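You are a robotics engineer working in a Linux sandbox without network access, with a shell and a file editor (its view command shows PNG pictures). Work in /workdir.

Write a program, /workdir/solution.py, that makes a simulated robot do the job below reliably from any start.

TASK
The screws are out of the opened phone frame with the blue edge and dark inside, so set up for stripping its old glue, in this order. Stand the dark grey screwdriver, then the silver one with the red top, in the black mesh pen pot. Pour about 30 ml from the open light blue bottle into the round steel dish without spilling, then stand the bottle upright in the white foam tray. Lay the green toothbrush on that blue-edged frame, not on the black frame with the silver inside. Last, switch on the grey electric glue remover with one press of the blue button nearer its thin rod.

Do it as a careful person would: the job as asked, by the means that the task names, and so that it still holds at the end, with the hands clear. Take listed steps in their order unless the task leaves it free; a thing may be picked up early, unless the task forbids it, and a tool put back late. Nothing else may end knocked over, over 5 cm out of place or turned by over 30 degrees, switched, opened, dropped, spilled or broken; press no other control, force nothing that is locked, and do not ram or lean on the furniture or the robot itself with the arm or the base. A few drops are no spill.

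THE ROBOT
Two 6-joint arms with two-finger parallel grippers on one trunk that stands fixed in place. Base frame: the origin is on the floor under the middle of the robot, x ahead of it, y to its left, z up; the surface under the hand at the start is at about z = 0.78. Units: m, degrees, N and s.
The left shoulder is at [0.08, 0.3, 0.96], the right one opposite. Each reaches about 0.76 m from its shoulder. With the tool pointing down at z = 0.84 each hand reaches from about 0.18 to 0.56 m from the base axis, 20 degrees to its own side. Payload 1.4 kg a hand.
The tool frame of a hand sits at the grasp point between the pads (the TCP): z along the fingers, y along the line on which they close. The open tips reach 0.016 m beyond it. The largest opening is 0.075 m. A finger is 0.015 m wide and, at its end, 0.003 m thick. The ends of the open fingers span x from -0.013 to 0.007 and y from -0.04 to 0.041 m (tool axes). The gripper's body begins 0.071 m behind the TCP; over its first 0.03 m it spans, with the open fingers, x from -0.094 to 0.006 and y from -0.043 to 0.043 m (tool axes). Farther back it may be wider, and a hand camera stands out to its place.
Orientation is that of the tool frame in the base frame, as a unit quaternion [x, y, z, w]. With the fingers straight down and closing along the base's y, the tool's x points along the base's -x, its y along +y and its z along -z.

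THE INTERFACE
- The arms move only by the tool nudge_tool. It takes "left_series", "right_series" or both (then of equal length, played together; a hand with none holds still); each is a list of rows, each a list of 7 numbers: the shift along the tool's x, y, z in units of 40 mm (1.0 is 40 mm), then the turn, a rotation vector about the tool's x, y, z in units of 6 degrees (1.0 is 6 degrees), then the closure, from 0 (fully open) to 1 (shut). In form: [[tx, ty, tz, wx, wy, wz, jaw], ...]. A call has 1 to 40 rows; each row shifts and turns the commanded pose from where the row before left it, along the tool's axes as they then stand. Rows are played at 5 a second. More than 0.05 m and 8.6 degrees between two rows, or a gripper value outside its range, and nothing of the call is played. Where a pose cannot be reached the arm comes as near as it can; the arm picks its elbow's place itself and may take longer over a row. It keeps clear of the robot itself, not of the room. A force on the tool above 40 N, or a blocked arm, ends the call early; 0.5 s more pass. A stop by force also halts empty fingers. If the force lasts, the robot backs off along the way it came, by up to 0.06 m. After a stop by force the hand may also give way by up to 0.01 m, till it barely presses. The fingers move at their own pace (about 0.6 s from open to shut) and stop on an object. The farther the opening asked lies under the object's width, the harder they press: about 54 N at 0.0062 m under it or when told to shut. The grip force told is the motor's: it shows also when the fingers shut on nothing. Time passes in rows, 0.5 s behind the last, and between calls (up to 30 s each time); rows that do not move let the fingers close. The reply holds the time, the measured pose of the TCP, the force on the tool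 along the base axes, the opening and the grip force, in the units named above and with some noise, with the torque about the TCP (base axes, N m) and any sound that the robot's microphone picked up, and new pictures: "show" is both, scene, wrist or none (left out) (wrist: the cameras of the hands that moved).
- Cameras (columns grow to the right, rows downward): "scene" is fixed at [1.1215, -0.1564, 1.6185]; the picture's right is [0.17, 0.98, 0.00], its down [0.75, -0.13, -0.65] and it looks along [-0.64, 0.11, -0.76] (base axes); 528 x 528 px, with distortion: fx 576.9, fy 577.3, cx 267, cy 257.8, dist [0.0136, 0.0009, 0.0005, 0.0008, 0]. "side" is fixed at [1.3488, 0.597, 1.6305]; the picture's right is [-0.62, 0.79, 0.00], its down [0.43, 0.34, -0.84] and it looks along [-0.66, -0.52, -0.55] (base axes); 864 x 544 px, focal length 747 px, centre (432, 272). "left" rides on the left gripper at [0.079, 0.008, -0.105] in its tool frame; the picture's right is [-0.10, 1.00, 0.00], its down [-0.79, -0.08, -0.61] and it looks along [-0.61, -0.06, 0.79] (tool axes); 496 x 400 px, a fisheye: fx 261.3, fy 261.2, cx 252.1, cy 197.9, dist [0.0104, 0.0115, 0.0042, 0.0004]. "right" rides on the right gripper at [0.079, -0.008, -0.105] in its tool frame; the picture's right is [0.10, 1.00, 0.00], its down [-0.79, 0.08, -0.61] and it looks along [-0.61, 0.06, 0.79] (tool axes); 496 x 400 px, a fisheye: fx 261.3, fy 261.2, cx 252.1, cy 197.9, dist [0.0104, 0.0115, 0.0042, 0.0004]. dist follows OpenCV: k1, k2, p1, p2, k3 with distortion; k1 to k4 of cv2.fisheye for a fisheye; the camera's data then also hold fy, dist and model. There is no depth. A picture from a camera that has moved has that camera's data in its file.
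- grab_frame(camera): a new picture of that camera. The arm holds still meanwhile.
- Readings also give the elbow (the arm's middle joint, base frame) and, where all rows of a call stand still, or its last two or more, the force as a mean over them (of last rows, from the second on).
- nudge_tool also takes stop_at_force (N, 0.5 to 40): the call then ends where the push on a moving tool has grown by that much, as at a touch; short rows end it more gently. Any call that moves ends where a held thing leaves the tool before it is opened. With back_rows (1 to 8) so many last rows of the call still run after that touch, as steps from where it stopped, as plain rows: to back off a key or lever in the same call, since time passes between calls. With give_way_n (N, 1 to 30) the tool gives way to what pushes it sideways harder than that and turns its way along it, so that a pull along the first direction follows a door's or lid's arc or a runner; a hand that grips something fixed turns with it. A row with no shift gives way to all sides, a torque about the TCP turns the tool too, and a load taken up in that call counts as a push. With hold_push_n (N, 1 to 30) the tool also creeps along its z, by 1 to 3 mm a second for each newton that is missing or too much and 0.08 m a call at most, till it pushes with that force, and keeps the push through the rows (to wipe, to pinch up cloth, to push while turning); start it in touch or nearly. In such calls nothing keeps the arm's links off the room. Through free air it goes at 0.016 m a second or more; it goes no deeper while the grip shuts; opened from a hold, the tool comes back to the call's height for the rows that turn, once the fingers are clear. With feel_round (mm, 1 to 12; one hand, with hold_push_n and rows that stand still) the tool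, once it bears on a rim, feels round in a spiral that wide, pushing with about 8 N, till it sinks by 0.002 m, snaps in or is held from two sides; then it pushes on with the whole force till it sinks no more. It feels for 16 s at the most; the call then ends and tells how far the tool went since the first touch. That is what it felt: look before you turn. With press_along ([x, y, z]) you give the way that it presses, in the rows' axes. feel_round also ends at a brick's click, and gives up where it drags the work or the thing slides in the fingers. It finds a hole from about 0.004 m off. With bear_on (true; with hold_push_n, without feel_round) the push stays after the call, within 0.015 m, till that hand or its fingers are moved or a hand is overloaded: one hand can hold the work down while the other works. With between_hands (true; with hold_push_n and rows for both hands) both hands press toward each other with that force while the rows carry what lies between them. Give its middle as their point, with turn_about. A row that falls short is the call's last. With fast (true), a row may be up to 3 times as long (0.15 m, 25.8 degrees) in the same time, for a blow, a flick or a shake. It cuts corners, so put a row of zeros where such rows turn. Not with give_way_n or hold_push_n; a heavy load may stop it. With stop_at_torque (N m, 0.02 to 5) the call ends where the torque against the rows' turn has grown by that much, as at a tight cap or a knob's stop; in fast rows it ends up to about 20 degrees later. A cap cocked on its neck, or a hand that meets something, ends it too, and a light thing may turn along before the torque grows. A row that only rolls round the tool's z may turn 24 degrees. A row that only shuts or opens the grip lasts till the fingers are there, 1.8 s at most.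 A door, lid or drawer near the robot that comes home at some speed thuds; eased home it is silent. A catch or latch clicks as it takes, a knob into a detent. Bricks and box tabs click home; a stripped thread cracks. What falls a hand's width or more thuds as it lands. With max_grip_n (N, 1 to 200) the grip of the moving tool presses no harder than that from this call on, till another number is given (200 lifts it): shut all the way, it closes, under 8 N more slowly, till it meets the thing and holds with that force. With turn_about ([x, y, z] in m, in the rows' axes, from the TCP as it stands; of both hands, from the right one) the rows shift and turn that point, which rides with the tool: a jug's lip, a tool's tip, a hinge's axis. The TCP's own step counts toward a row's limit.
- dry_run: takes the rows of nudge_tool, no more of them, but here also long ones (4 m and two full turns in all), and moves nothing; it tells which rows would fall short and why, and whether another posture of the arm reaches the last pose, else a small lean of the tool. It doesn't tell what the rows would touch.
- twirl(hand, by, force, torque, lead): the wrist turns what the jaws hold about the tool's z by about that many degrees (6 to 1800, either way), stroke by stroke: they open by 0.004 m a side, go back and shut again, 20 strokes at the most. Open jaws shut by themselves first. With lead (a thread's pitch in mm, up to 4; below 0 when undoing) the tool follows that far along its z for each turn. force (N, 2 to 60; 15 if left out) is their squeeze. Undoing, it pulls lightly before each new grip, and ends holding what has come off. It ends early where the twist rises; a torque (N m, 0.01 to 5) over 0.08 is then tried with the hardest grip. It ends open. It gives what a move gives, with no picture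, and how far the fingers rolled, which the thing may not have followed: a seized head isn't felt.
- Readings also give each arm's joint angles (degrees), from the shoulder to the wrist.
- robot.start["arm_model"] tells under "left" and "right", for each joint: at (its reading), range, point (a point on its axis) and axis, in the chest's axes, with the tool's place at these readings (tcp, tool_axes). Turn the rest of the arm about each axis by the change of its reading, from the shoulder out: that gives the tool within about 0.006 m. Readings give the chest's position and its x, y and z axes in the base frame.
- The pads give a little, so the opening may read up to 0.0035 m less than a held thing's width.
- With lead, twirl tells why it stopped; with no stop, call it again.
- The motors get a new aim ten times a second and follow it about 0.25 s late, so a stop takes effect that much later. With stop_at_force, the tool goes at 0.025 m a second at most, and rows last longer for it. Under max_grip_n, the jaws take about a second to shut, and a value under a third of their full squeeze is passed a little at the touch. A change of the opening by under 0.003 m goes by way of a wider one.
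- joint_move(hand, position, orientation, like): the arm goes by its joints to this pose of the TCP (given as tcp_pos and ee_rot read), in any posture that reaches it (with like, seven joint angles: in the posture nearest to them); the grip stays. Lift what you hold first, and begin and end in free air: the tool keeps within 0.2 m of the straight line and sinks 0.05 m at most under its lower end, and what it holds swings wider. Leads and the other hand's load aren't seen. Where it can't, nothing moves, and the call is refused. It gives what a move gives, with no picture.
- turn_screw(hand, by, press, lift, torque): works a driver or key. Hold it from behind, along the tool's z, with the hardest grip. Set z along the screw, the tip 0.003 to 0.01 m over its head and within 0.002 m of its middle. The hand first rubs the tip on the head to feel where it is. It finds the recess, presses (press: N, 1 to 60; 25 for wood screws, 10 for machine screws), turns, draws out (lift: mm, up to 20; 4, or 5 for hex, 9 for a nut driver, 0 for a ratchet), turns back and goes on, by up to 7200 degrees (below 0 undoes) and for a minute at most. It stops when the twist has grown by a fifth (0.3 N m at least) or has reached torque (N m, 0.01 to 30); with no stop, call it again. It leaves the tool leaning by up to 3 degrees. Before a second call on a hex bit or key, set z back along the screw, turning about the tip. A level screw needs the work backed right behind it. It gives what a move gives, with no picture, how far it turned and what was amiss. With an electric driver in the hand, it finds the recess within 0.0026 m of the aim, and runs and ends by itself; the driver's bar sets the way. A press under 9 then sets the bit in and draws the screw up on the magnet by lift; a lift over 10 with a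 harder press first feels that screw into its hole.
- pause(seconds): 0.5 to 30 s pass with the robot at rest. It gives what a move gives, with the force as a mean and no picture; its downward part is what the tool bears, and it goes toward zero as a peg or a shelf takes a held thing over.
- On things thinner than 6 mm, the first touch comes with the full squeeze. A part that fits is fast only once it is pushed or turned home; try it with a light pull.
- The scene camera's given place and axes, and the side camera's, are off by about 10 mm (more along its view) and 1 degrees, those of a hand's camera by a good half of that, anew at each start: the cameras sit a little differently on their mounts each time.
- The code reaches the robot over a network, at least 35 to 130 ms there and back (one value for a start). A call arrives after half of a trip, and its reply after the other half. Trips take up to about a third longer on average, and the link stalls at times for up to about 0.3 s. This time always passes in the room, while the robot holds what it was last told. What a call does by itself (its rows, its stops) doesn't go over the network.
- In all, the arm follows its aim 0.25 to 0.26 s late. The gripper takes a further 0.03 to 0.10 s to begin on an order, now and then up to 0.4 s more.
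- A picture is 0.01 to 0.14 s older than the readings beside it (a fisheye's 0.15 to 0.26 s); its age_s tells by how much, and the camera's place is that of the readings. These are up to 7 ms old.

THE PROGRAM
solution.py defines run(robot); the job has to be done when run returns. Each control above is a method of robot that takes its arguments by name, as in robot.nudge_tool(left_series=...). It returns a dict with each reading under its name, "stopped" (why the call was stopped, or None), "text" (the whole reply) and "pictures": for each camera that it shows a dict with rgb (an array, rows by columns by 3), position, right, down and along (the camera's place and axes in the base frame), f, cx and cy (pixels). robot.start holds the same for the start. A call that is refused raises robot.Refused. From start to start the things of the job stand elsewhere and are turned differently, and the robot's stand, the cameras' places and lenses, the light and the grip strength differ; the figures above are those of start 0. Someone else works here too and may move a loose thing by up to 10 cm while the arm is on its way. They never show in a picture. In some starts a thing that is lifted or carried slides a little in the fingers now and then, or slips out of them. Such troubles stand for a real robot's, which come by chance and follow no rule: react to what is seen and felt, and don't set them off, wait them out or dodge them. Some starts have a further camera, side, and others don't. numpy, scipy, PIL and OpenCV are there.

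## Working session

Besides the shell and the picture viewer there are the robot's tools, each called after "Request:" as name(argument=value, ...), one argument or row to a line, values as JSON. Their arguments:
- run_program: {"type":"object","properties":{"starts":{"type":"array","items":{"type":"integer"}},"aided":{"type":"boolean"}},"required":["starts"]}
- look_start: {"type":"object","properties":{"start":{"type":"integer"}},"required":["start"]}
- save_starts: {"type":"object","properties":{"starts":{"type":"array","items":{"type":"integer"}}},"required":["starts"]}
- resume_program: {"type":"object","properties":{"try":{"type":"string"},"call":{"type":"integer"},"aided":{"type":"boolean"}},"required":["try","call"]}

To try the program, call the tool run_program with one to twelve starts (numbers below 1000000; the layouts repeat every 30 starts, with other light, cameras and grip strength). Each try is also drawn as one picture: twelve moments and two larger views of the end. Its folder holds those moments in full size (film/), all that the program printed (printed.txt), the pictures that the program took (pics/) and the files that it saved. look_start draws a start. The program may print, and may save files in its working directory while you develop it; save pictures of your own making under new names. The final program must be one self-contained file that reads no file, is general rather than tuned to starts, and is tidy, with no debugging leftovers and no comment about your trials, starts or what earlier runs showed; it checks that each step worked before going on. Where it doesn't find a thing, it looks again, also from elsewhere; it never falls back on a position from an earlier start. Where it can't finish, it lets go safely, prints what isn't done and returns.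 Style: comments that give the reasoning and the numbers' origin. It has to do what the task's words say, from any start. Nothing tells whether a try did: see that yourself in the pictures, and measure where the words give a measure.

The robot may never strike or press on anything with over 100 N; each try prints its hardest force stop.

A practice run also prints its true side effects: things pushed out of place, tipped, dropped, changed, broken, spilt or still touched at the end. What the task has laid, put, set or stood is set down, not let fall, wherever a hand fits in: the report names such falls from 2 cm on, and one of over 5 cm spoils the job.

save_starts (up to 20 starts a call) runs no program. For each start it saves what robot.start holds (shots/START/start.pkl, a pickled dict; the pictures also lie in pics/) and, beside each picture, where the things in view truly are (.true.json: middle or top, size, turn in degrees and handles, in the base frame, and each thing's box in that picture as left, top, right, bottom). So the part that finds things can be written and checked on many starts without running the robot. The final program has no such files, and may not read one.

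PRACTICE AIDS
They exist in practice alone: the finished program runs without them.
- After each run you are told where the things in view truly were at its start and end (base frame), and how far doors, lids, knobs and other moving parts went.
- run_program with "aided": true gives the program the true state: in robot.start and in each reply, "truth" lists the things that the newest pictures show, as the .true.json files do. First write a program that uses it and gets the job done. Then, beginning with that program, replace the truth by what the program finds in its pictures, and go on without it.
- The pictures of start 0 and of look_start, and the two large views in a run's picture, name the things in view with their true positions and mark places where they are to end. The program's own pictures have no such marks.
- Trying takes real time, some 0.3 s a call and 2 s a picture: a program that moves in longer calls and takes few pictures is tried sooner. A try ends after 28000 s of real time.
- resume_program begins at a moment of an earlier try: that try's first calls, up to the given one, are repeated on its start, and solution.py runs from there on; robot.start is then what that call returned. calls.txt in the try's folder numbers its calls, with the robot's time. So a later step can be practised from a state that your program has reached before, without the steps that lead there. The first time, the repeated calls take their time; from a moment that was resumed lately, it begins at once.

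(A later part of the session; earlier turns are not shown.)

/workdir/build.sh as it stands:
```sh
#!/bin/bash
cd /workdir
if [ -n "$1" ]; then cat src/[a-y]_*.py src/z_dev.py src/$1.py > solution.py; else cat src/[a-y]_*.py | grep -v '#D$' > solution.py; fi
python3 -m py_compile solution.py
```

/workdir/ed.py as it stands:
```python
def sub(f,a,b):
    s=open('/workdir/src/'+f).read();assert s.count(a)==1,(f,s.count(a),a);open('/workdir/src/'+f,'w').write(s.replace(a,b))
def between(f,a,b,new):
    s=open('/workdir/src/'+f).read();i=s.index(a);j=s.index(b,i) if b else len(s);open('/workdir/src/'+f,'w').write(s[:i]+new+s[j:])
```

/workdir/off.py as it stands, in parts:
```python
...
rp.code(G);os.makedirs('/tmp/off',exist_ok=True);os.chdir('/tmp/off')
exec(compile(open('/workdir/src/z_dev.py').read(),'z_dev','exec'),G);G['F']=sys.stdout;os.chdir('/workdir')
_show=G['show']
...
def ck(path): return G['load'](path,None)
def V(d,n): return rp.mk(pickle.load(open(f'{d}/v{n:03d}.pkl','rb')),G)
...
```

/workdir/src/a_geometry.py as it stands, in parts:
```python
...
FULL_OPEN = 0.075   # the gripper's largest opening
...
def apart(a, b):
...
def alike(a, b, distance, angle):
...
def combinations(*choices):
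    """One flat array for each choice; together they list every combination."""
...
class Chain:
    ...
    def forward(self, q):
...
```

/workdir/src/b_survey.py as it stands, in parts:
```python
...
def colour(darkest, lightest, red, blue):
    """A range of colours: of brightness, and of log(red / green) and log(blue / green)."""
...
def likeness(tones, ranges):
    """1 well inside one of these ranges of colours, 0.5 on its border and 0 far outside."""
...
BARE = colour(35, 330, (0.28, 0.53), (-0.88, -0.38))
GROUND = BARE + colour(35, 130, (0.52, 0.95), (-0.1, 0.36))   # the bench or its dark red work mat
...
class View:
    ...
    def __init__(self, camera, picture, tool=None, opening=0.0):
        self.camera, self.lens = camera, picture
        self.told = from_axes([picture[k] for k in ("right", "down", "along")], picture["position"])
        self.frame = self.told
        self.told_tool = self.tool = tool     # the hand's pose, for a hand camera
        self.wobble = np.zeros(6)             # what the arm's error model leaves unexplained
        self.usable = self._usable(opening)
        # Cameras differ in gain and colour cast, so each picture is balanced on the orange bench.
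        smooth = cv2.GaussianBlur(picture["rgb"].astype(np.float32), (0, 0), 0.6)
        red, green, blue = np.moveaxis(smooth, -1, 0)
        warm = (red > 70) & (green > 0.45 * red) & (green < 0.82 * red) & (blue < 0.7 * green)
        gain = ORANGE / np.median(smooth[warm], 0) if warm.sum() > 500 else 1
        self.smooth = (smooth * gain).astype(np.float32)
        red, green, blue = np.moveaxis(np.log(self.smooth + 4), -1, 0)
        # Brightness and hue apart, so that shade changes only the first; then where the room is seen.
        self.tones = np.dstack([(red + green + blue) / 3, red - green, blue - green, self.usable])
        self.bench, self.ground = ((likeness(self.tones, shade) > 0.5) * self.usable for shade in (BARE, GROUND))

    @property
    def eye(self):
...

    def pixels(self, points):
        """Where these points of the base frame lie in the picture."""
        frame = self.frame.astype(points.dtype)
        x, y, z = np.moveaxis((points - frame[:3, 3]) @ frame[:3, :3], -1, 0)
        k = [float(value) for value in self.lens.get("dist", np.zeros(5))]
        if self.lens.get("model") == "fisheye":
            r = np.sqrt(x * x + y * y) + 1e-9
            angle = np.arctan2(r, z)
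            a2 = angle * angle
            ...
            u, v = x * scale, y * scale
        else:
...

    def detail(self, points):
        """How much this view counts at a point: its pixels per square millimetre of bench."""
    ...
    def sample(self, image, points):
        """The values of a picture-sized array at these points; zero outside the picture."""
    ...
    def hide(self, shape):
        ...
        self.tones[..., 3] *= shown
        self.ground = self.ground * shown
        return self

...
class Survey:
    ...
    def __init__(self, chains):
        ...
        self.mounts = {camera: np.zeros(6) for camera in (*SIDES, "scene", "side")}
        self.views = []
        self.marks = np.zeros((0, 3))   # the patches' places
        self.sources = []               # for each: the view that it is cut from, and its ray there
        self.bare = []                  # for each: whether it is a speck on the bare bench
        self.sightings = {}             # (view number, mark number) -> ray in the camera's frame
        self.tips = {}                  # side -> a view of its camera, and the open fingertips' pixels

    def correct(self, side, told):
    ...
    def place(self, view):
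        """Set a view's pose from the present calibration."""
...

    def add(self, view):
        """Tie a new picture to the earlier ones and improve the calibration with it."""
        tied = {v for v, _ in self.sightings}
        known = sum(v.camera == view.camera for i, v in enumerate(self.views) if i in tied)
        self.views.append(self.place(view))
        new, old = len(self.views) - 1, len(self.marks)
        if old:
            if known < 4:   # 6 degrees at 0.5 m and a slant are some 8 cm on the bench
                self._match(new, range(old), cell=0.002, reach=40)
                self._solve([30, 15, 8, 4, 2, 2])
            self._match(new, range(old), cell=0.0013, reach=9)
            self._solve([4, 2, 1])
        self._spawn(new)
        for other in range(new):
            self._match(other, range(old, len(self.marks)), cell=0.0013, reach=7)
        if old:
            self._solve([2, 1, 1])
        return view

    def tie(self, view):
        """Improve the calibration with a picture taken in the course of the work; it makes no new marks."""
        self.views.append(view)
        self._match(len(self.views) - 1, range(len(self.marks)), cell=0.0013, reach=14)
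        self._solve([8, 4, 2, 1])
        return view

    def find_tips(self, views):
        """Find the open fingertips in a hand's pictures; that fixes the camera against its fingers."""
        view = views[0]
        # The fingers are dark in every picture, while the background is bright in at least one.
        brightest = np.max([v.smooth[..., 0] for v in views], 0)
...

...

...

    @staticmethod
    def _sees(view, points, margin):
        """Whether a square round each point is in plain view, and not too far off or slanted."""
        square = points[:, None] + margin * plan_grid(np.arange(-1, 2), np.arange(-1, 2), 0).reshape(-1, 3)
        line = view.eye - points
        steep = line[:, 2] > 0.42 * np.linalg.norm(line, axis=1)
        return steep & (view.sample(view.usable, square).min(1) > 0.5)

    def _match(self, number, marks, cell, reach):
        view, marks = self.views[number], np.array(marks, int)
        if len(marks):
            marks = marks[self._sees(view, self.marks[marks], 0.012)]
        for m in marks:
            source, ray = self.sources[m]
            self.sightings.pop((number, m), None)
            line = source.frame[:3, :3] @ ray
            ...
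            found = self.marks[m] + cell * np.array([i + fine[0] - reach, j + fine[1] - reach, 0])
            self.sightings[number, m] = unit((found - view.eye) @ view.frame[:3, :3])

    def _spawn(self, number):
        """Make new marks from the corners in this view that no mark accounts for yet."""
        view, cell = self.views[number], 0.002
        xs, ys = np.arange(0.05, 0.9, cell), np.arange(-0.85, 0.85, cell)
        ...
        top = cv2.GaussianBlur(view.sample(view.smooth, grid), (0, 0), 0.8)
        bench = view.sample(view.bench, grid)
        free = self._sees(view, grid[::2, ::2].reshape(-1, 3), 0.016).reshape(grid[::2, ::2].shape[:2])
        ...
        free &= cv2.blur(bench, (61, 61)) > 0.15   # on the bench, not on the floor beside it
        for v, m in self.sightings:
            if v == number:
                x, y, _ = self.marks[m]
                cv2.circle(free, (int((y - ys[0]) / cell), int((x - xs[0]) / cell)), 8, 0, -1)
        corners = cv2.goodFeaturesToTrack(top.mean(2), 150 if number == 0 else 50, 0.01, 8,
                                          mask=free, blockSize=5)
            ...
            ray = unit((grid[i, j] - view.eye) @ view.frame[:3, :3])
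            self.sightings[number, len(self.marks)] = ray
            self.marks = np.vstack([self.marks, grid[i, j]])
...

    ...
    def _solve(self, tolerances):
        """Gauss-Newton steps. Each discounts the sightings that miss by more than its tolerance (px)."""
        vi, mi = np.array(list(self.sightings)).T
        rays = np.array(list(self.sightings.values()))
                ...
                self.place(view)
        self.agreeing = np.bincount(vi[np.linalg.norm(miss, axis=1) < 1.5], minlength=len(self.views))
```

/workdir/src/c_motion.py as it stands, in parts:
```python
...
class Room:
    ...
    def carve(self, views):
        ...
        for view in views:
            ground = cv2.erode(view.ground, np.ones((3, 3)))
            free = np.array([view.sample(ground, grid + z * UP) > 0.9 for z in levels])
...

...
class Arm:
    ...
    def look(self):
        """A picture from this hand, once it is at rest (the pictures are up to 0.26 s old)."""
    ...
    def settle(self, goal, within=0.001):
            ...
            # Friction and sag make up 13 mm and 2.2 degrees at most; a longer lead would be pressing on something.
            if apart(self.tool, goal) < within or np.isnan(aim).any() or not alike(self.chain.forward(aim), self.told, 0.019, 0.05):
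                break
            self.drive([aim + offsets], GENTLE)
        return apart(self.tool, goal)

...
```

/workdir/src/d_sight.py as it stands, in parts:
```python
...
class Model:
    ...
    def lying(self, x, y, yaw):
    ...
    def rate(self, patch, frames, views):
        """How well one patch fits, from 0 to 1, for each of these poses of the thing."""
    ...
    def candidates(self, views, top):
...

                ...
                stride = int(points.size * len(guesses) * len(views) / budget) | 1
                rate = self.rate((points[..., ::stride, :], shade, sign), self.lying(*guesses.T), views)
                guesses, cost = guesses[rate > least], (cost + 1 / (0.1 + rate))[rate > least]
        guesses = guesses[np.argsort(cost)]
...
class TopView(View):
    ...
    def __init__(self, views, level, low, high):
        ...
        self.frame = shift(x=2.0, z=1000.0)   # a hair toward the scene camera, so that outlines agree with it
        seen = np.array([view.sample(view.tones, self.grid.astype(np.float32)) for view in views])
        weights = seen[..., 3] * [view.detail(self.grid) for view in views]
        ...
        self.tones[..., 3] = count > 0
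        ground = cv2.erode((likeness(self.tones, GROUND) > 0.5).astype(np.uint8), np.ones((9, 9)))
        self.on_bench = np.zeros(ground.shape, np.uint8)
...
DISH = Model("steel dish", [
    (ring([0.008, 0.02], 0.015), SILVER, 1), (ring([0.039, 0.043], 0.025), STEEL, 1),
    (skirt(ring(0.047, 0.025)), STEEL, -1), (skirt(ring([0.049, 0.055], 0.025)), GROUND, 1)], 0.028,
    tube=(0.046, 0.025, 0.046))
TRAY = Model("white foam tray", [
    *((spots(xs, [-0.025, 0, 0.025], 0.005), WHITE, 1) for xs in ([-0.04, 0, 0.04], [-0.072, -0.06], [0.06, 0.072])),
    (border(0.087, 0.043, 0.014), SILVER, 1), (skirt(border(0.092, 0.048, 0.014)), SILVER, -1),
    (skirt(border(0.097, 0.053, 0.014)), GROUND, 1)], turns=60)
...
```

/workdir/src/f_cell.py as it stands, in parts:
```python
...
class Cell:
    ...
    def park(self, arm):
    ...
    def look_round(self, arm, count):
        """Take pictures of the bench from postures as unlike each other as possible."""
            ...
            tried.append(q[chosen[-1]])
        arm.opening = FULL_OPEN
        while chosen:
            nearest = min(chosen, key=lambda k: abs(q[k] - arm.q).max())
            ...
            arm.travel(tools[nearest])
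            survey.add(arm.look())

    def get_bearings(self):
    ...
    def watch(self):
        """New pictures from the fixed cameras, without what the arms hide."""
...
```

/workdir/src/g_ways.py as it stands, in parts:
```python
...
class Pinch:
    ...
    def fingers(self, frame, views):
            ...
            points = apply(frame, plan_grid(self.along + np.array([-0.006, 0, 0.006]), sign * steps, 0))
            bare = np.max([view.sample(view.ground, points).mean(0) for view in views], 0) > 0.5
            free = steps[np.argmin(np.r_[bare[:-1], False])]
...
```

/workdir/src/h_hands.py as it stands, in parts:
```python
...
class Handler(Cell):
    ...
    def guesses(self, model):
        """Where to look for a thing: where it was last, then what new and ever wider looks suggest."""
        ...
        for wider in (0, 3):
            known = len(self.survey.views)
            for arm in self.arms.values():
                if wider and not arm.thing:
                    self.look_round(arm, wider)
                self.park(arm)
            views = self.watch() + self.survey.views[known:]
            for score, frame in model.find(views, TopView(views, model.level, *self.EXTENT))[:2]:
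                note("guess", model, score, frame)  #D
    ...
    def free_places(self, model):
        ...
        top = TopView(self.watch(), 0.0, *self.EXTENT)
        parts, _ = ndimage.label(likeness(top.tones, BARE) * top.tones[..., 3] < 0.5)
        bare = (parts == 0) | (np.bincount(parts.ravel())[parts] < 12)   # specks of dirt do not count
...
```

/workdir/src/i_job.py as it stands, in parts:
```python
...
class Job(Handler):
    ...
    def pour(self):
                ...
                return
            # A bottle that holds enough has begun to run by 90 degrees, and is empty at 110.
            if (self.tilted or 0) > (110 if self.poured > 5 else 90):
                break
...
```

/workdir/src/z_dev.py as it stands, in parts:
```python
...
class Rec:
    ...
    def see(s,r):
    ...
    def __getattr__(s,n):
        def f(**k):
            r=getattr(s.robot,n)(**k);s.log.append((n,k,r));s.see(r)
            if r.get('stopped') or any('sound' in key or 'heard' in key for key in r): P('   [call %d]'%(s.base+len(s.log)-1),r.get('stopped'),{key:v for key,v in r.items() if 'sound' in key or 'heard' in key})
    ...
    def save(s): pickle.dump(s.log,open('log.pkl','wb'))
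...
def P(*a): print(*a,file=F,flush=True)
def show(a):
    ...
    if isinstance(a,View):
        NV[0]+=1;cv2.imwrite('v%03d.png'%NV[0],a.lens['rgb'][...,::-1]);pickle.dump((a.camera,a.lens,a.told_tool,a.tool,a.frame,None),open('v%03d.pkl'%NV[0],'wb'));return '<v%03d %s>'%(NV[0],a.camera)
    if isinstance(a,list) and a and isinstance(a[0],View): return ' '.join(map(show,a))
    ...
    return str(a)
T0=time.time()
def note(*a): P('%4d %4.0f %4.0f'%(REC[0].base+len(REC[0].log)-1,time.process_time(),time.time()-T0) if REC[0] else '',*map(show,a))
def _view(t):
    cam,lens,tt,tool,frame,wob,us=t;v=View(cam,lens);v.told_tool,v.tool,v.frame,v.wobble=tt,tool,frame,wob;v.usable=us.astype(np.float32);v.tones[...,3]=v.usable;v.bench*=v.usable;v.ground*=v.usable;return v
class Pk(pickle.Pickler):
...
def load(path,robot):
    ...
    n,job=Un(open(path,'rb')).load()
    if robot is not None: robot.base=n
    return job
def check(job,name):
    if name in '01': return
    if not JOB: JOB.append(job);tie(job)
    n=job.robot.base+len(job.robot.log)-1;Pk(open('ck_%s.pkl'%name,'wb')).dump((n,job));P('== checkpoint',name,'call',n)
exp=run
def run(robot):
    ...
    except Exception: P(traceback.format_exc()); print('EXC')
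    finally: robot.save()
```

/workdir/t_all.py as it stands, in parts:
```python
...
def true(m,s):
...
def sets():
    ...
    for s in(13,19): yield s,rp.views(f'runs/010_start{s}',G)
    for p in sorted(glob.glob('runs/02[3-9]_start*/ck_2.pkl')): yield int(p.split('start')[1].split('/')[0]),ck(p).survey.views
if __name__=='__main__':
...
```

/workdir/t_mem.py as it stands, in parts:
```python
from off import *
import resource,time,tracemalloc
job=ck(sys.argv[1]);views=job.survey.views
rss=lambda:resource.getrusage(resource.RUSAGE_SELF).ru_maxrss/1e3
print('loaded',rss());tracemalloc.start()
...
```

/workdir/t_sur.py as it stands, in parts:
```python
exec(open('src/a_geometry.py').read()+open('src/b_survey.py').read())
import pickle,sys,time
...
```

```bash
cd /workdir; cat > /tmp/e2.py <<'E'
from ed import *
sub('c_motion.py','''            if apart(self.tool, goal) < within or np.isnan(aim).any() or not alike(self.chain.forward(aim), self.told, 0.019, 0.05):
                break
''','''            if apart(self.tool, goal) < within or not alike(*self.chain.forward(np.array([aim, wanted - offsets])), 0.016, 0.05):
                break
''')
# lighter views
sub('b_survey.py','''        self.bench, self.ground = ((likeness(self.tones, shade) > 0.5) * self.usable for shade in (BARE, GROUND))

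''','''
    def shows(self, shade):
        """1 where the picture has this colour."""
        return (likeness(self.tones, shade) > 0.5) * self.tones[..., 3]

''')
sub('b_survey.py','''        self.ground = self.ground * shown
''','')
sub('b_survey.py','view.sample(view.bench, grid)','view.sample(view.shows(BARE), grid)')
sub('c_motion.py','cv2.erode(view.ground,','cv2.erode(view.shows(GROUND),')
sub('g_ways.py','view.sample(view.ground, points)','view.sample(view.shows(GROUND), points)')
# sightings keyed by the view itself
sub('b_survey.py','''        self.views = []
''','''        self.views, self.recent = [], []   # all that count; those among them that count for a while only
''')
sub('b_survey.py','# (view number, mark number) ->','# (view, mark number) ->')
between('b_survey.py','    def add(self, view):','    def find_tips','''    def add(self, view):
        """Tie a new picture to the earlier ones, improve the calibration with it, and make new marks from it."""
        known = len({other for other, _ in self.sightings if other.camera == view.camera})
        self.views.append(self.place(view))
        old = len(self.marks)
        if old:
            if known < 4:   # 6 degrees at 0.5 m and a slant are some 8 cm on the bench
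                self._match(view, range(old), cell=0.002, reach=40)
                self._solve([30, 15, 8, 4, 2, 2])
            self._match(view, range(old), cell=0.0013, reach=9)
            self._solve([4, 2, 1])
        self._spawn(view)
        for other in self.views[:-1]:
            self._match(other, range(old, len(self.marks)), cell=0.0013, reach=7)
        if old:
            self._solve([2, 1, 1])
        return view

    def tie(self, view):
        """Fit the calibration to a picture taken during the work too, until six newer ones have come."""
        self.views.append(view)
        self.recent.append(view)
        if len(self.recent) > 6:
            self.views.remove(self.recent.pop(0))
            self.sightings = {key: ray for key, ray in self.sightings.items() if key[0] in self.views}
        self._match(view, range(len(self.marks)), cell=0.0013, reach=14)
        self._solve([8, 4, 2, 1])
        return view

''')
sub('b_survey.py','''    def _match(self, number, marks, cell, reach):
        view, marks = self.views[number], np.array(marks, int)
''','''    def _match(self, view, marks, cell, reach):
        marks = np.array(marks, int)
''')
sub('b_survey.py','self.sightings.pop((number, m), None)','self.sightings.pop((view, m), None)')
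sub('b_survey.py','self.sightings[number, m] = unit','self.sightings[view, m] = unit')
sub('b_survey.py','def _spawn(self, number):','def _spawn(self, view):')
sub('b_survey.py','view, cell = self.views[number], 0.002','cell = 0.002')
sub('b_survey.py','''        for v, m in self.sightings:
            if v == number:''','''        for other, m in self.sightings:
            if other is view:''')
sub('b_survey.py','150 if number == 0 else 50','50 if len(self.marks) else 150')
sub('b_survey.py','self.sightings[number, len(self.marks)] = ray','self.sightings[view, len(self.marks)] = ray')
sub('b_survey.py','vi, mi = np.array(list(self.sightings)).T','vi, mi = np.array([(self.views.index(view), m) for view, m in self.sightings]).T')
sub('b_survey.py','''        self.agreeing = np.bincount(vi[np.linalg.norm(miss, axis=1) < 1.5], minlength=len(self.views))''','''        self.agreeing = np.bincount(vi[np.linalg.norm(miss, axis=1) < 1.5], minlength=len(self.views))  #D''')
sub('f_cell.py','''        arm.opening = FULL_OPEN
        while chosen:''','''        arm.opening, views = FULL_OPEN, []
        while chosen:''')
sub('f_cell.py','''            survey.add(arm.look())
''','''            views.append(survey.add(arm.look()))
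        return views
''')
sub('h_hands.py','''            known = len(self.survey.views)
            for arm in self.arms.values():
                if wider and not arm.thing:
                    self.look_round(arm, wider)
                self.park(arm)
            views = self.watch() + self.survey.views[known:]
''','''            views = []
            for arm in self.arms.values():
                if wider and not arm.thing:
                    views += self.look_round(arm, wider)
                self.park(arm)
            views += self.watch()
''')
# search in portions
sub('d_sight.py','''                rate = self.rate((points[..., ::stride, :], shade, sign), self.lying(*guesses.T), views)
''','''                rate = np.concatenate([self.rate((points[..., ::stride, :], shade, sign), self.lying(*part.T), views)
                                       for part in np.array_split(guesses, 1 + len(guesses) // 5000)])
''')
between('d_sight.py','        seen = np.array([view.sample(view.tones, self.grid','        ground = cv2.erode((likeness(self.tones, GROUND)','''        self.tones = np.concatenate([self.median(views, strip) for strip in np.array_split(self.grid, 16)])
''')
sub('d_sight.py','''    def pixels(self, points):
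        return ((points''','''    @staticmethod
    def median(views, cells):
        seen = np.array([view.sample(view.tones, cells.astype(np.float32)) for view in views])
        weights = seen[..., 3] * [view.detail(cells) for view in views]
        seen = np.take_along_axis(seen, np.argsort(-weights, 0)[:5, ..., None], 0)
        count = (seen[..., 3] > 0.99).sum(0)
        seen = np.sort(np.where(seen[..., 3:] > 0.99, seen, 9), 0)
        tones = np.take_along_axis(seen, np.maximum(count - 1, 0)[None, ..., None] // 2, 0)[0]
        tones[..., 3] = count > 0
        return tones

    def pixels(self, points):
        return ((points''')
sub('d_sight.py','ground = cv2.erode((likeness(self.tones, GROUND) > 0.5).astype(np.uint8), np.ones((9, 9)))','ground = cv2.erode(self.shows(GROUND).astype(np.uint8), np.ones((9, 9)))')
sub('h_hands.py','ndimage.label(likeness(top.tones, BARE) * top.tones[..., 3] < 0.5)','ndimage.label(top.shows(BARE) == 0)')
# dev logging: stream to disk
sub('z_dev.py',"r=getattr(s.robot,n)(**k);s.log.append((n,k,r));s.see(r)","r=getattr(s.robot,n)(**k);s.log.append((n,k,{a:b for a,b in r.items() if a not in('pictures','text')}));s.see(r)")
sub('z_dev.py',";v.bench*=v.usable;v.ground*=v.usable","")
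sub('z_dev.py',"P('== checkpoint',name,'call',n)","P('== checkpoint',name,'call',n,'rss',RSS())")
sub('z_dev.py',"finally: robot.save()","finally: P('== end rss',RSS());robot.save()")
sub('z_dev.py',"T0=time.time()","import resource\nRSS=lambda:resource.getrusage(resource.RUSAGE_SELF).ru_maxrss//1000\nT0=time.time()")
sub('z_dev.py',"    if robot is not None: robot.base=n\n","""    if robot is not None: robot.base=n
    S=job.survey
    if not hasattr(S,'recent'): S.recent=[];S.sightings={(S.views[v],m):r for (v,m),r in S.sightings.items()}
""")
sub('z_dev.py',"pickle.dump((a.camera,a.lens,a.told_tool,a.tool,a.frame,None)","pickle.dump((a.camera,a.lens,a.told_tool,a.tool,a.frame,REC[0] and len(REC[0].log)-1)")
E
PYTHONPATH=. python3 /tmp/e2.py; grep -n "\.ground\|\.bench" src/*.py; python3 t_mem.py runs/024_start6/ck_2.pkl; python3 - <<'E'
from off import *
print(alike(np.full((4,4),np.nan),np.eye(4),1,1))
job=ck('runs/024_start6/ck_2.pkl');d='runs/024_start6'
import time
for n in range(1,10):
    t0=time.time();v=job.survey.tie(job.survey.place(V(d,n)));print(len(job.survey.views),job.survey.agreeing[-1],'%.1f'%(time.time()-t0),end=' | ')
job.survey.add(V(d,11));print(len(job.survey.marks))
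E
```

```text
loaded 247.332
top peak 51 MB 1.4s rss 294.62
top peak 75 MB 1.5s rss 323.72
dark grey screwdriver peak 290 MB 6.6s rss 533.408
silver screwdriver peak 69 MB 2.5s rss 533.408
green toothbrush peak 111 MB 4.0s rss 533.408
pen pot peak 71 MB 2.8s rss 533.408
light blue bottle peak 75 MB 2.8s rss 533.408
steel dish peak 64 MB 2.3s rss 533.408
white foam tray peak 80 MB 1.9s rss 533.408
blue-edged phone frame peak 285 MB 4.6s rss 535.664
glue remover peak 64 MB 1.5s rss 535.664
carve peak 127 MB 1.3s rss 535.664
False
19 90 1.3 | 20 168 1.4 | 21 42 1.4 | 22 35 1.7 | 23 31 1.6 | 24 76 1.7 | 24 150 2.0 | 24 57 1.6 | 24 29 1.2 | 993
```

```bash
cd /workdir; cat > /tmp/e3.py <<'E'
from ed import *
between('d_sight.py','    def candidates(self, views, top):','        distinct = []','''    def sift(self, cells, views, top, budget):
        """Rows of x, y, turn and cost for the promising poses on these cells; each patch weeds out more.

        The top view is enough for flat things. It smears the tall, round ones, but those need no turns.
        """
        cell, yaw = combinations(np.arange(len(cells)), np.arange(self.turns) * 2 * np.pi / self.turns)
        guesses, flat = np.c_[cells[cell, :2], yaw, 0 * yaw], self.turns > 1
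        views, least = ([top], 0.2) if flat else (views, 0.45)
        for points, shade, sign in self.patches:
            if flat:
                points = points.reshape(-1, 4)
                points = points[abs(points[:, 2] + self.rest[2, 3] - top.grid[0, 0, 2]) < 0.013]
            if len(points) and len(guesses):
                # While there are many guesses, some of the points will do. An odd stride takes both sides.
                stride = int(points.size * len(guesses) * len(views) / budget) | 1
                rate = self.rate((points[..., ::stride, :], shade, sign), self.lying(*guesses.T[:3]), views)
                guesses[:, 3] += 1 / (0.1 + rate)
                guesses = guesses[rate > least]
        return guesses

    def candidates(self, views, top):
        """The most promising places and turns that differ from each other."""
        cells = top.grid[::2, ::2][(top.on_bench & (likeness(top.tones, self.patches[0][1]) > 0.3))[::2, ::2]]
        parts = 1 + len(cells) * self.turns // 20000   # which keeps the memory small
        budget = (6e6 if self.turns > 1 else 12e6) / parts
        guesses = np.vstack([self.sift(cells[k::parts], views, top, budget) for k in range(parts)])
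        guesses = guesses[np.argsort(guesses[:, 3]), :3]
''')
E
PYTHONPATH=. python3 /tmp/e3.py; python3 t_mem.py runs/024_start6/ck_2.pkl; sed -i "s#runs/02\[3-9\]_start#runs/0[2-9][0-9]_start#; s#sorted(glob.glob('runs/0\[2-9\]\[0-9\]_start\*/ck_2.pkl'))#[p for p in sorted(glob.glob('runs/0*/ck_2.pkl')) if p>'runs/023']#" t_all.py; python3 t_all.py all 2>&1 | tail -14 | sed 's/ [0-9]*s//g'
```

```text
loaded 247.304
top peak 51 MB 1.6s rss 294.576
top peak 75 MB 1.5s rss 324.728
dark grey screwdriver peak 64 MB 6.3s rss 324.728
silver screwdriver peak 64 MB 2.2s rss 324.728
green toothbrush peak 74 MB 3.8s rss 324.728
pen pot peak 64 MB 2.9s rss 324.728
light blue bottle peak 75 MB 3.3s rss 324.728
steel dish peak 64 MB 2.6s rss 324.728
white foam tray peak 64 MB 2.3s rss 324.728
blue-edged phone frame peak 97 MB 4.7s rss 338.656
glue remover peak 68 MB 1.4s rss 338.656
carve peak 127 MB 1.1s rss 387.552
0 dark g 0.83/0.69 |ilver 0.89/0.67 | green  0.94/0.32 | pen po 0.86/0.64 | light  0.95/0.69 |teel  0.90/0.00 | white  0.87/0.00 | blue-e 0.92/0.00 | glue r 0.93/0.59
9 dark g 0.83/0.71 |ilver 0.92/0.65 | green  0.92/0.00 | pen po 0.82/0.67 | light  0.94/0.00 |teel  0.90/0.00 | white  0.91/0.00 | blue-e 0.89/0.00 | glue r 0.93/0.68
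23 dark g 0.90/0.71 |ilver 0.85/0.68 | green  0.93/0.39 | pen po 0.83/0.00 | light  0.90/0.68 |teel  0.89/0.75 | white  0.96/0.00 | blue-e 0.85/0.00 | glue r 0.92/0.64
13 dark g 0.89/0.73 |ilver 0.91/0.66 | green  0.94/0.34 | pen po 0.81/0.00 | light  0.96/0.67 |teel  0.87/0.75 | white  0.87/0.00 | blue-e 0.95/0.60 | glue r 0.95/0.59
19 dark g 0.90/0.69 |ilver 0.93/0.64 | green  0.94/0.48 | pen po 0.82/0.68 | light  0.88/0.65 |teel  0.92/0.00 | white  0.89/0.00 | blue-e 0.90/0.73 | glue r 0.93/0.60
1 dark g 0.81/0.68 |ilver 0.93/0.64 | green  0.92/0.56 | pen po 0.81/0.66 | light  0.90/0.61 |teel  0.85/0.00 | white  0.82/0.00 | blue-e 0.94/0.00 | glue r 0.88/0.60
15 dark g 0.79/0.62 |ilver 0.89/0.65 | green  0.88/0.31 | pen po 0.72/0.00 | light  0.91/0.00 |teel  0.85/0.74 | white  0.88/0.00 | blue-e 0.77/0.52 | glue r 0.85/0.57
2 dark g 0.85/0.71 |ilver 0.91/0.64 | green  0.94/0.37 | pen po 0.78/0.68 | light  0.91/0.70 |teel  0.88/0.00 | white  0.86/0.00 | blue-e 0.89/0.00 | glue r 0.93/0.60
5 dark g 0.82/0.71 |ilver 0.92/0.64 | green  0.94/0.00 | pen po 0.82/0.00 | light  0.90/0.60 |teel  0.88/0.00 | white  0.87/0.00 | blue-e 0.90/0.00 | glue r 0.91/0.59
11 dark g 0.85/0.71 |ilver 0.90/0.69 | green  0.93/0.52 | pen po 0.86/0.68 | light  0.92/0.61 |teel  0.91/0.00 | white  0.00/0.85!! | blue-e 0.93/0.00 | glue r 0.92/0.58
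12 dark g 0.87/0.69 |ilver 0.87/0.67 | green  0.91/0.36 | pen po 0.84/0.68 | light  0.94/0.65 |teel  0.89/0.00 | white  0.88/0.00 | blue-e 0.87/0.00 | glue r 0.91/0.61
14 dark g 0.83/0.70 |ilver 0.90/0.66 | green  0.91/0.00 | pen po 0.79/0.64 | light  0.90/0.64 |teel  0.87/0.73 | white  0.85/0.00 | blue-e 0.90/0.00 | glue r 0.92/0.65
16 dark g 0.82/0.71 |ilver 0.82/0.65 | green  0.89/0.00 | pen po 0.82/0.66 | light  0.95/0.67 |teel  0.83/0.76 | white  0.90/0.00 | blue-e 0.94/0.00 | glue r 0.88/0.61
6 dark g 0.80/0.68 |ilver 0.93/0.64 | green  0.91/0.52 | pen po 0.85/0.67 | light  0.94/0.65 |teel  0.87/0.00 | white  0.86/0.00 | blue-e 0.86/0.00 | glue r 0.95/0.66
```

```bash
cd /workdir; grep "tie\]" runs/024_start*/out.txt; python3 - <<'E'
from t_all import *
job=ck('runs/024_start11/ck_2.pkl');print(show(job.places[TRAY]),true(TRAY,11),show(job.places[DISH]),true(DISH,11))
E
for s in 6 16; do grep "locate\|near\|there?\|in pot\|rests\|gauge\|tipped" runs/024_start$s/out.txt | awk '{$2="";$3="";print}' | sed 's/<v[^>]*>//g' | cut -c1-110 | awk '!seen[$2 $3 $4]++ || /gauge|tipped|there/' ; done; rm -f runs/02[0-4]_start*/log.pkl.bak; ./build.sh z_full
```

```text
runs/024_start11/out.txt:   [tie] (-5.8 4.1 0.0 |-3) [[0.0, -1.0], [-1.0, -1.0], [-1.0, 1.0], [0.0, 1.0], [1.0, 1.0]]
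runs/024_start12/out.txt:   [tie] (-13.3 -0.6 0.0 |0) [[1.0, 1.0], [-1.0, -1.0], [-1.0, 1.0], [1.0, 0.0], [-0.0, 1.0], [0.0, -1.0]]
runs/024_start14/out.txt:   [tie] (-14.9 -2.5 0.0 |1) [[1.0, -0.0], [-1.0, -1.0], [0.0, 0.0], [1.0, -0.0], [-0.0, 0.0], [-1.0, 0.0]]
runs/024_start16/out.txt:   [tie] (8.4 -3.4 0.0 |0) [[1.0, -1.0], [-0.0, -0.0], [-1.0, 1.0], [0.0, 1.0], [1.0, -0.0], [0.0, -1.0]]
runs/024_start6/out.txt:   [tie] (-7.0 -5.8 0.0 |2) [[1.0, 3.0], [-2.0, 0.0], [1.0, -2.0], [2.0, 1.0], [-1.0, -1.0], [-1.0, -1.0]]
(699.7 -308.0 780.0 |86) [ 0.72 -0.27] (627.4 -152.0 780.0 |0) [ 0.64 -0.12]
40   locate pen pot 0.9586 (455.1 18.5 780.0 |0)  
45   locate dark grey screwdriver 0.8682 (385.3 167.5 786.8 |126)  
50   near pen pot 0.1122 0.7401
124   there? pen pot 0.7158 0.0006   
130   there? pen pot 0.7312 0.0071   
136   in pot dark grey screwdriver 0.9061 [-1.35 0.465 0.026] (456.2 17.8 780.0 |0) 
145   locate silver screwdriver 0.9345 (529.2 304.7 788.5 |-146)  
209   there? pen pot 0.7107 0.0009   
215   there? pen pot 0.6990 0.0158   
220   in pot silver screwdriver 0.8421 [-1.277 0.493 0.024] (456.7 17.9 780.0 |0) 
225   locate steel dish 0.9065 (636.3 -155.6 780.0 |0)  
229   locate white foam tray 0.9189 (717.4 -304.2 780.0 |-89)  
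233   locate light blue bottle 0.9270 (638.8 -300.2 780.0 |0)  
238   near steel dish 0.1629 0.8860
276   there? steel dish 0.8776 0.0036 
276   gauge None 0.0000 1.0000 (636.5 -157.6 780.0 |0)
282   there? steel dish 0.9644 0.0023   
289   tipped 80.0000 80.8152 79.8752 [-0.004 0.012 0.092] 
293   there? steel dish 0.8741 0.0036 
293   gauge 79.8752 0.0000 0.9991 (636.5 -157.6 780.0 |0)
297   there? steel dish 0.9467 0.0034   
305   tipped 85.8752 87.0198 85.9607 [ 0.001 -0.008 0.081] 
313   there? steel dish 0.8756 0.0034 
313   gauge 85.9607 0.0000 0.9995 (636.5 -157.6 780.0 |0)
317   there? steel dish 0.9528 0.0031   
324   tipped 91.9607 93.0526 91.7552 [ 0.002 -0.008 0.092] 
331   there? steel dish 0.8736 0.0035 
331   gauge 91.7552 22.4827 0.9830 (636.5 -157.6 780.0 |0)
335   there? steel dish 0.9460 0.0028   
342   tipped 93.6345 94.5942 93.7176 [ 0.001 -0.008 0.097] 
348   there? steel dish 0.8784 0.0039 
348   gauge 93.7176 30.9161 0.9790 (636.5 -157.6 780.0 |0)
355   there? white foam tray 0.9074 0.0046   
364   there? white foam tray 0.8430 0.0056   
370   rests light blue bottle 0.8269 (722.0 -328.5 784.0 |17) 0.9331 (714.8 -305.3 780.0 |-89) [0.023 0.007] 
374   locate blue-edged phone frame 0.9875 (445.1 -122.7 780.0 |-31)  
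379   locate green toothbrush 0.9614 (517.8 174.4 786.0 |-54)  
40   locate pen pot 0.9146 (471.9 65.9 780.0 |0)  
45   locate dark grey screwdriver 0.8935 (403.4 216.1 786.8 |125)  
50   near pen pot 0.1127 0.7609
66   there? pen pot 0.7344 0.0025   
72   there? pen pot 0.7217 0.0037   
78   in pot dark grey screwdriver 0.9278 [-1.179 0.408 0.02 ] (473.4 67.4 780.0 |0) 
86   locate silver screwdriver 0.9648 (553.7 350.2 788.5 |-149)  
164   there? pen pot 0.7307 0.0005   
169   there? pen pot 0.8593 0.0008   
175   in pot silver screwdriver 0.8509 [-1.058 0.457 0.02 ] (473.4 67.5 780.0 |0) 
180   locate steel dish 0.8941 (648.5 -118.9 780.0 |0)  
184   locate white foam tray 0.9619 (728.2 -270.8 780.0 |-90)  
188   locate light blue bottle 0.9387 (646.6 -259.6 780.0 |0)  
193   near steel dish 0.1555 0.8234
```

```bash
cd /workdir; grep "held\]" runs/024_start6/out.txt | awk '$2>260 && $2<360' | cut -c1-70 | awk 'NR%3==0' ; PYTHONPATH=. python3 - <<'E'
from ed import *
sub('i_job.py','''            # A bottle that holds enough has begun to run by 90 degrees, and is empty at 110.
            if (self.tilted or 0) > (110 if self.poured > 5 else 90):''','''            # A bottle that holds enough has begun to run by 95 degrees, and is empty at 112.
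            if (self.tilted or 0) > (112 if self.poured > 5 else 95):''')
E
./build.sh z_full; rm -rf runs/024_start{3,4,7,8,10,17,18}; (for i in $(seq 1 200); do free -m | awk '/Mem/{print $3}'; sleep 20; done > mem.txt &)
```

```text
   [held] 274 err [ 3. -4.  2.] tilt 35 36.1 w 0.0353
   [held] 280 err [4. 1. 1.] tilt 48 49.9 w 0.0351
   [held] 290 err [ 2. -1.  2.] tilt 48 49.8 w 0.0351
   [held] 294 err [0. 2. 2.] tilt 47 49.1 w 0.0351
   [held] 305 err [6. 1. 2.] tilt 83 86.0 w 0.0351
   [held] 313 err [ 3. -2.  4.] tilt 34 36.9 w 0.0351
   [held] 318 err [5. 1. 2.] tilt 67 69.1 w 0.0351
   [held] 326 err [ 3. -3.  4.] tilt 33 35.6 w 0.0351
   [held] 333 err [1. 2. 2.] tilt 47 49.6 w 0.0351
   [held] 343 err [0. 1. 1.] tilt 48 49.7 w 0.0351
   [held] 349 err [-1.  1.  3.] tilt 6 1.5 w 0.0351
```

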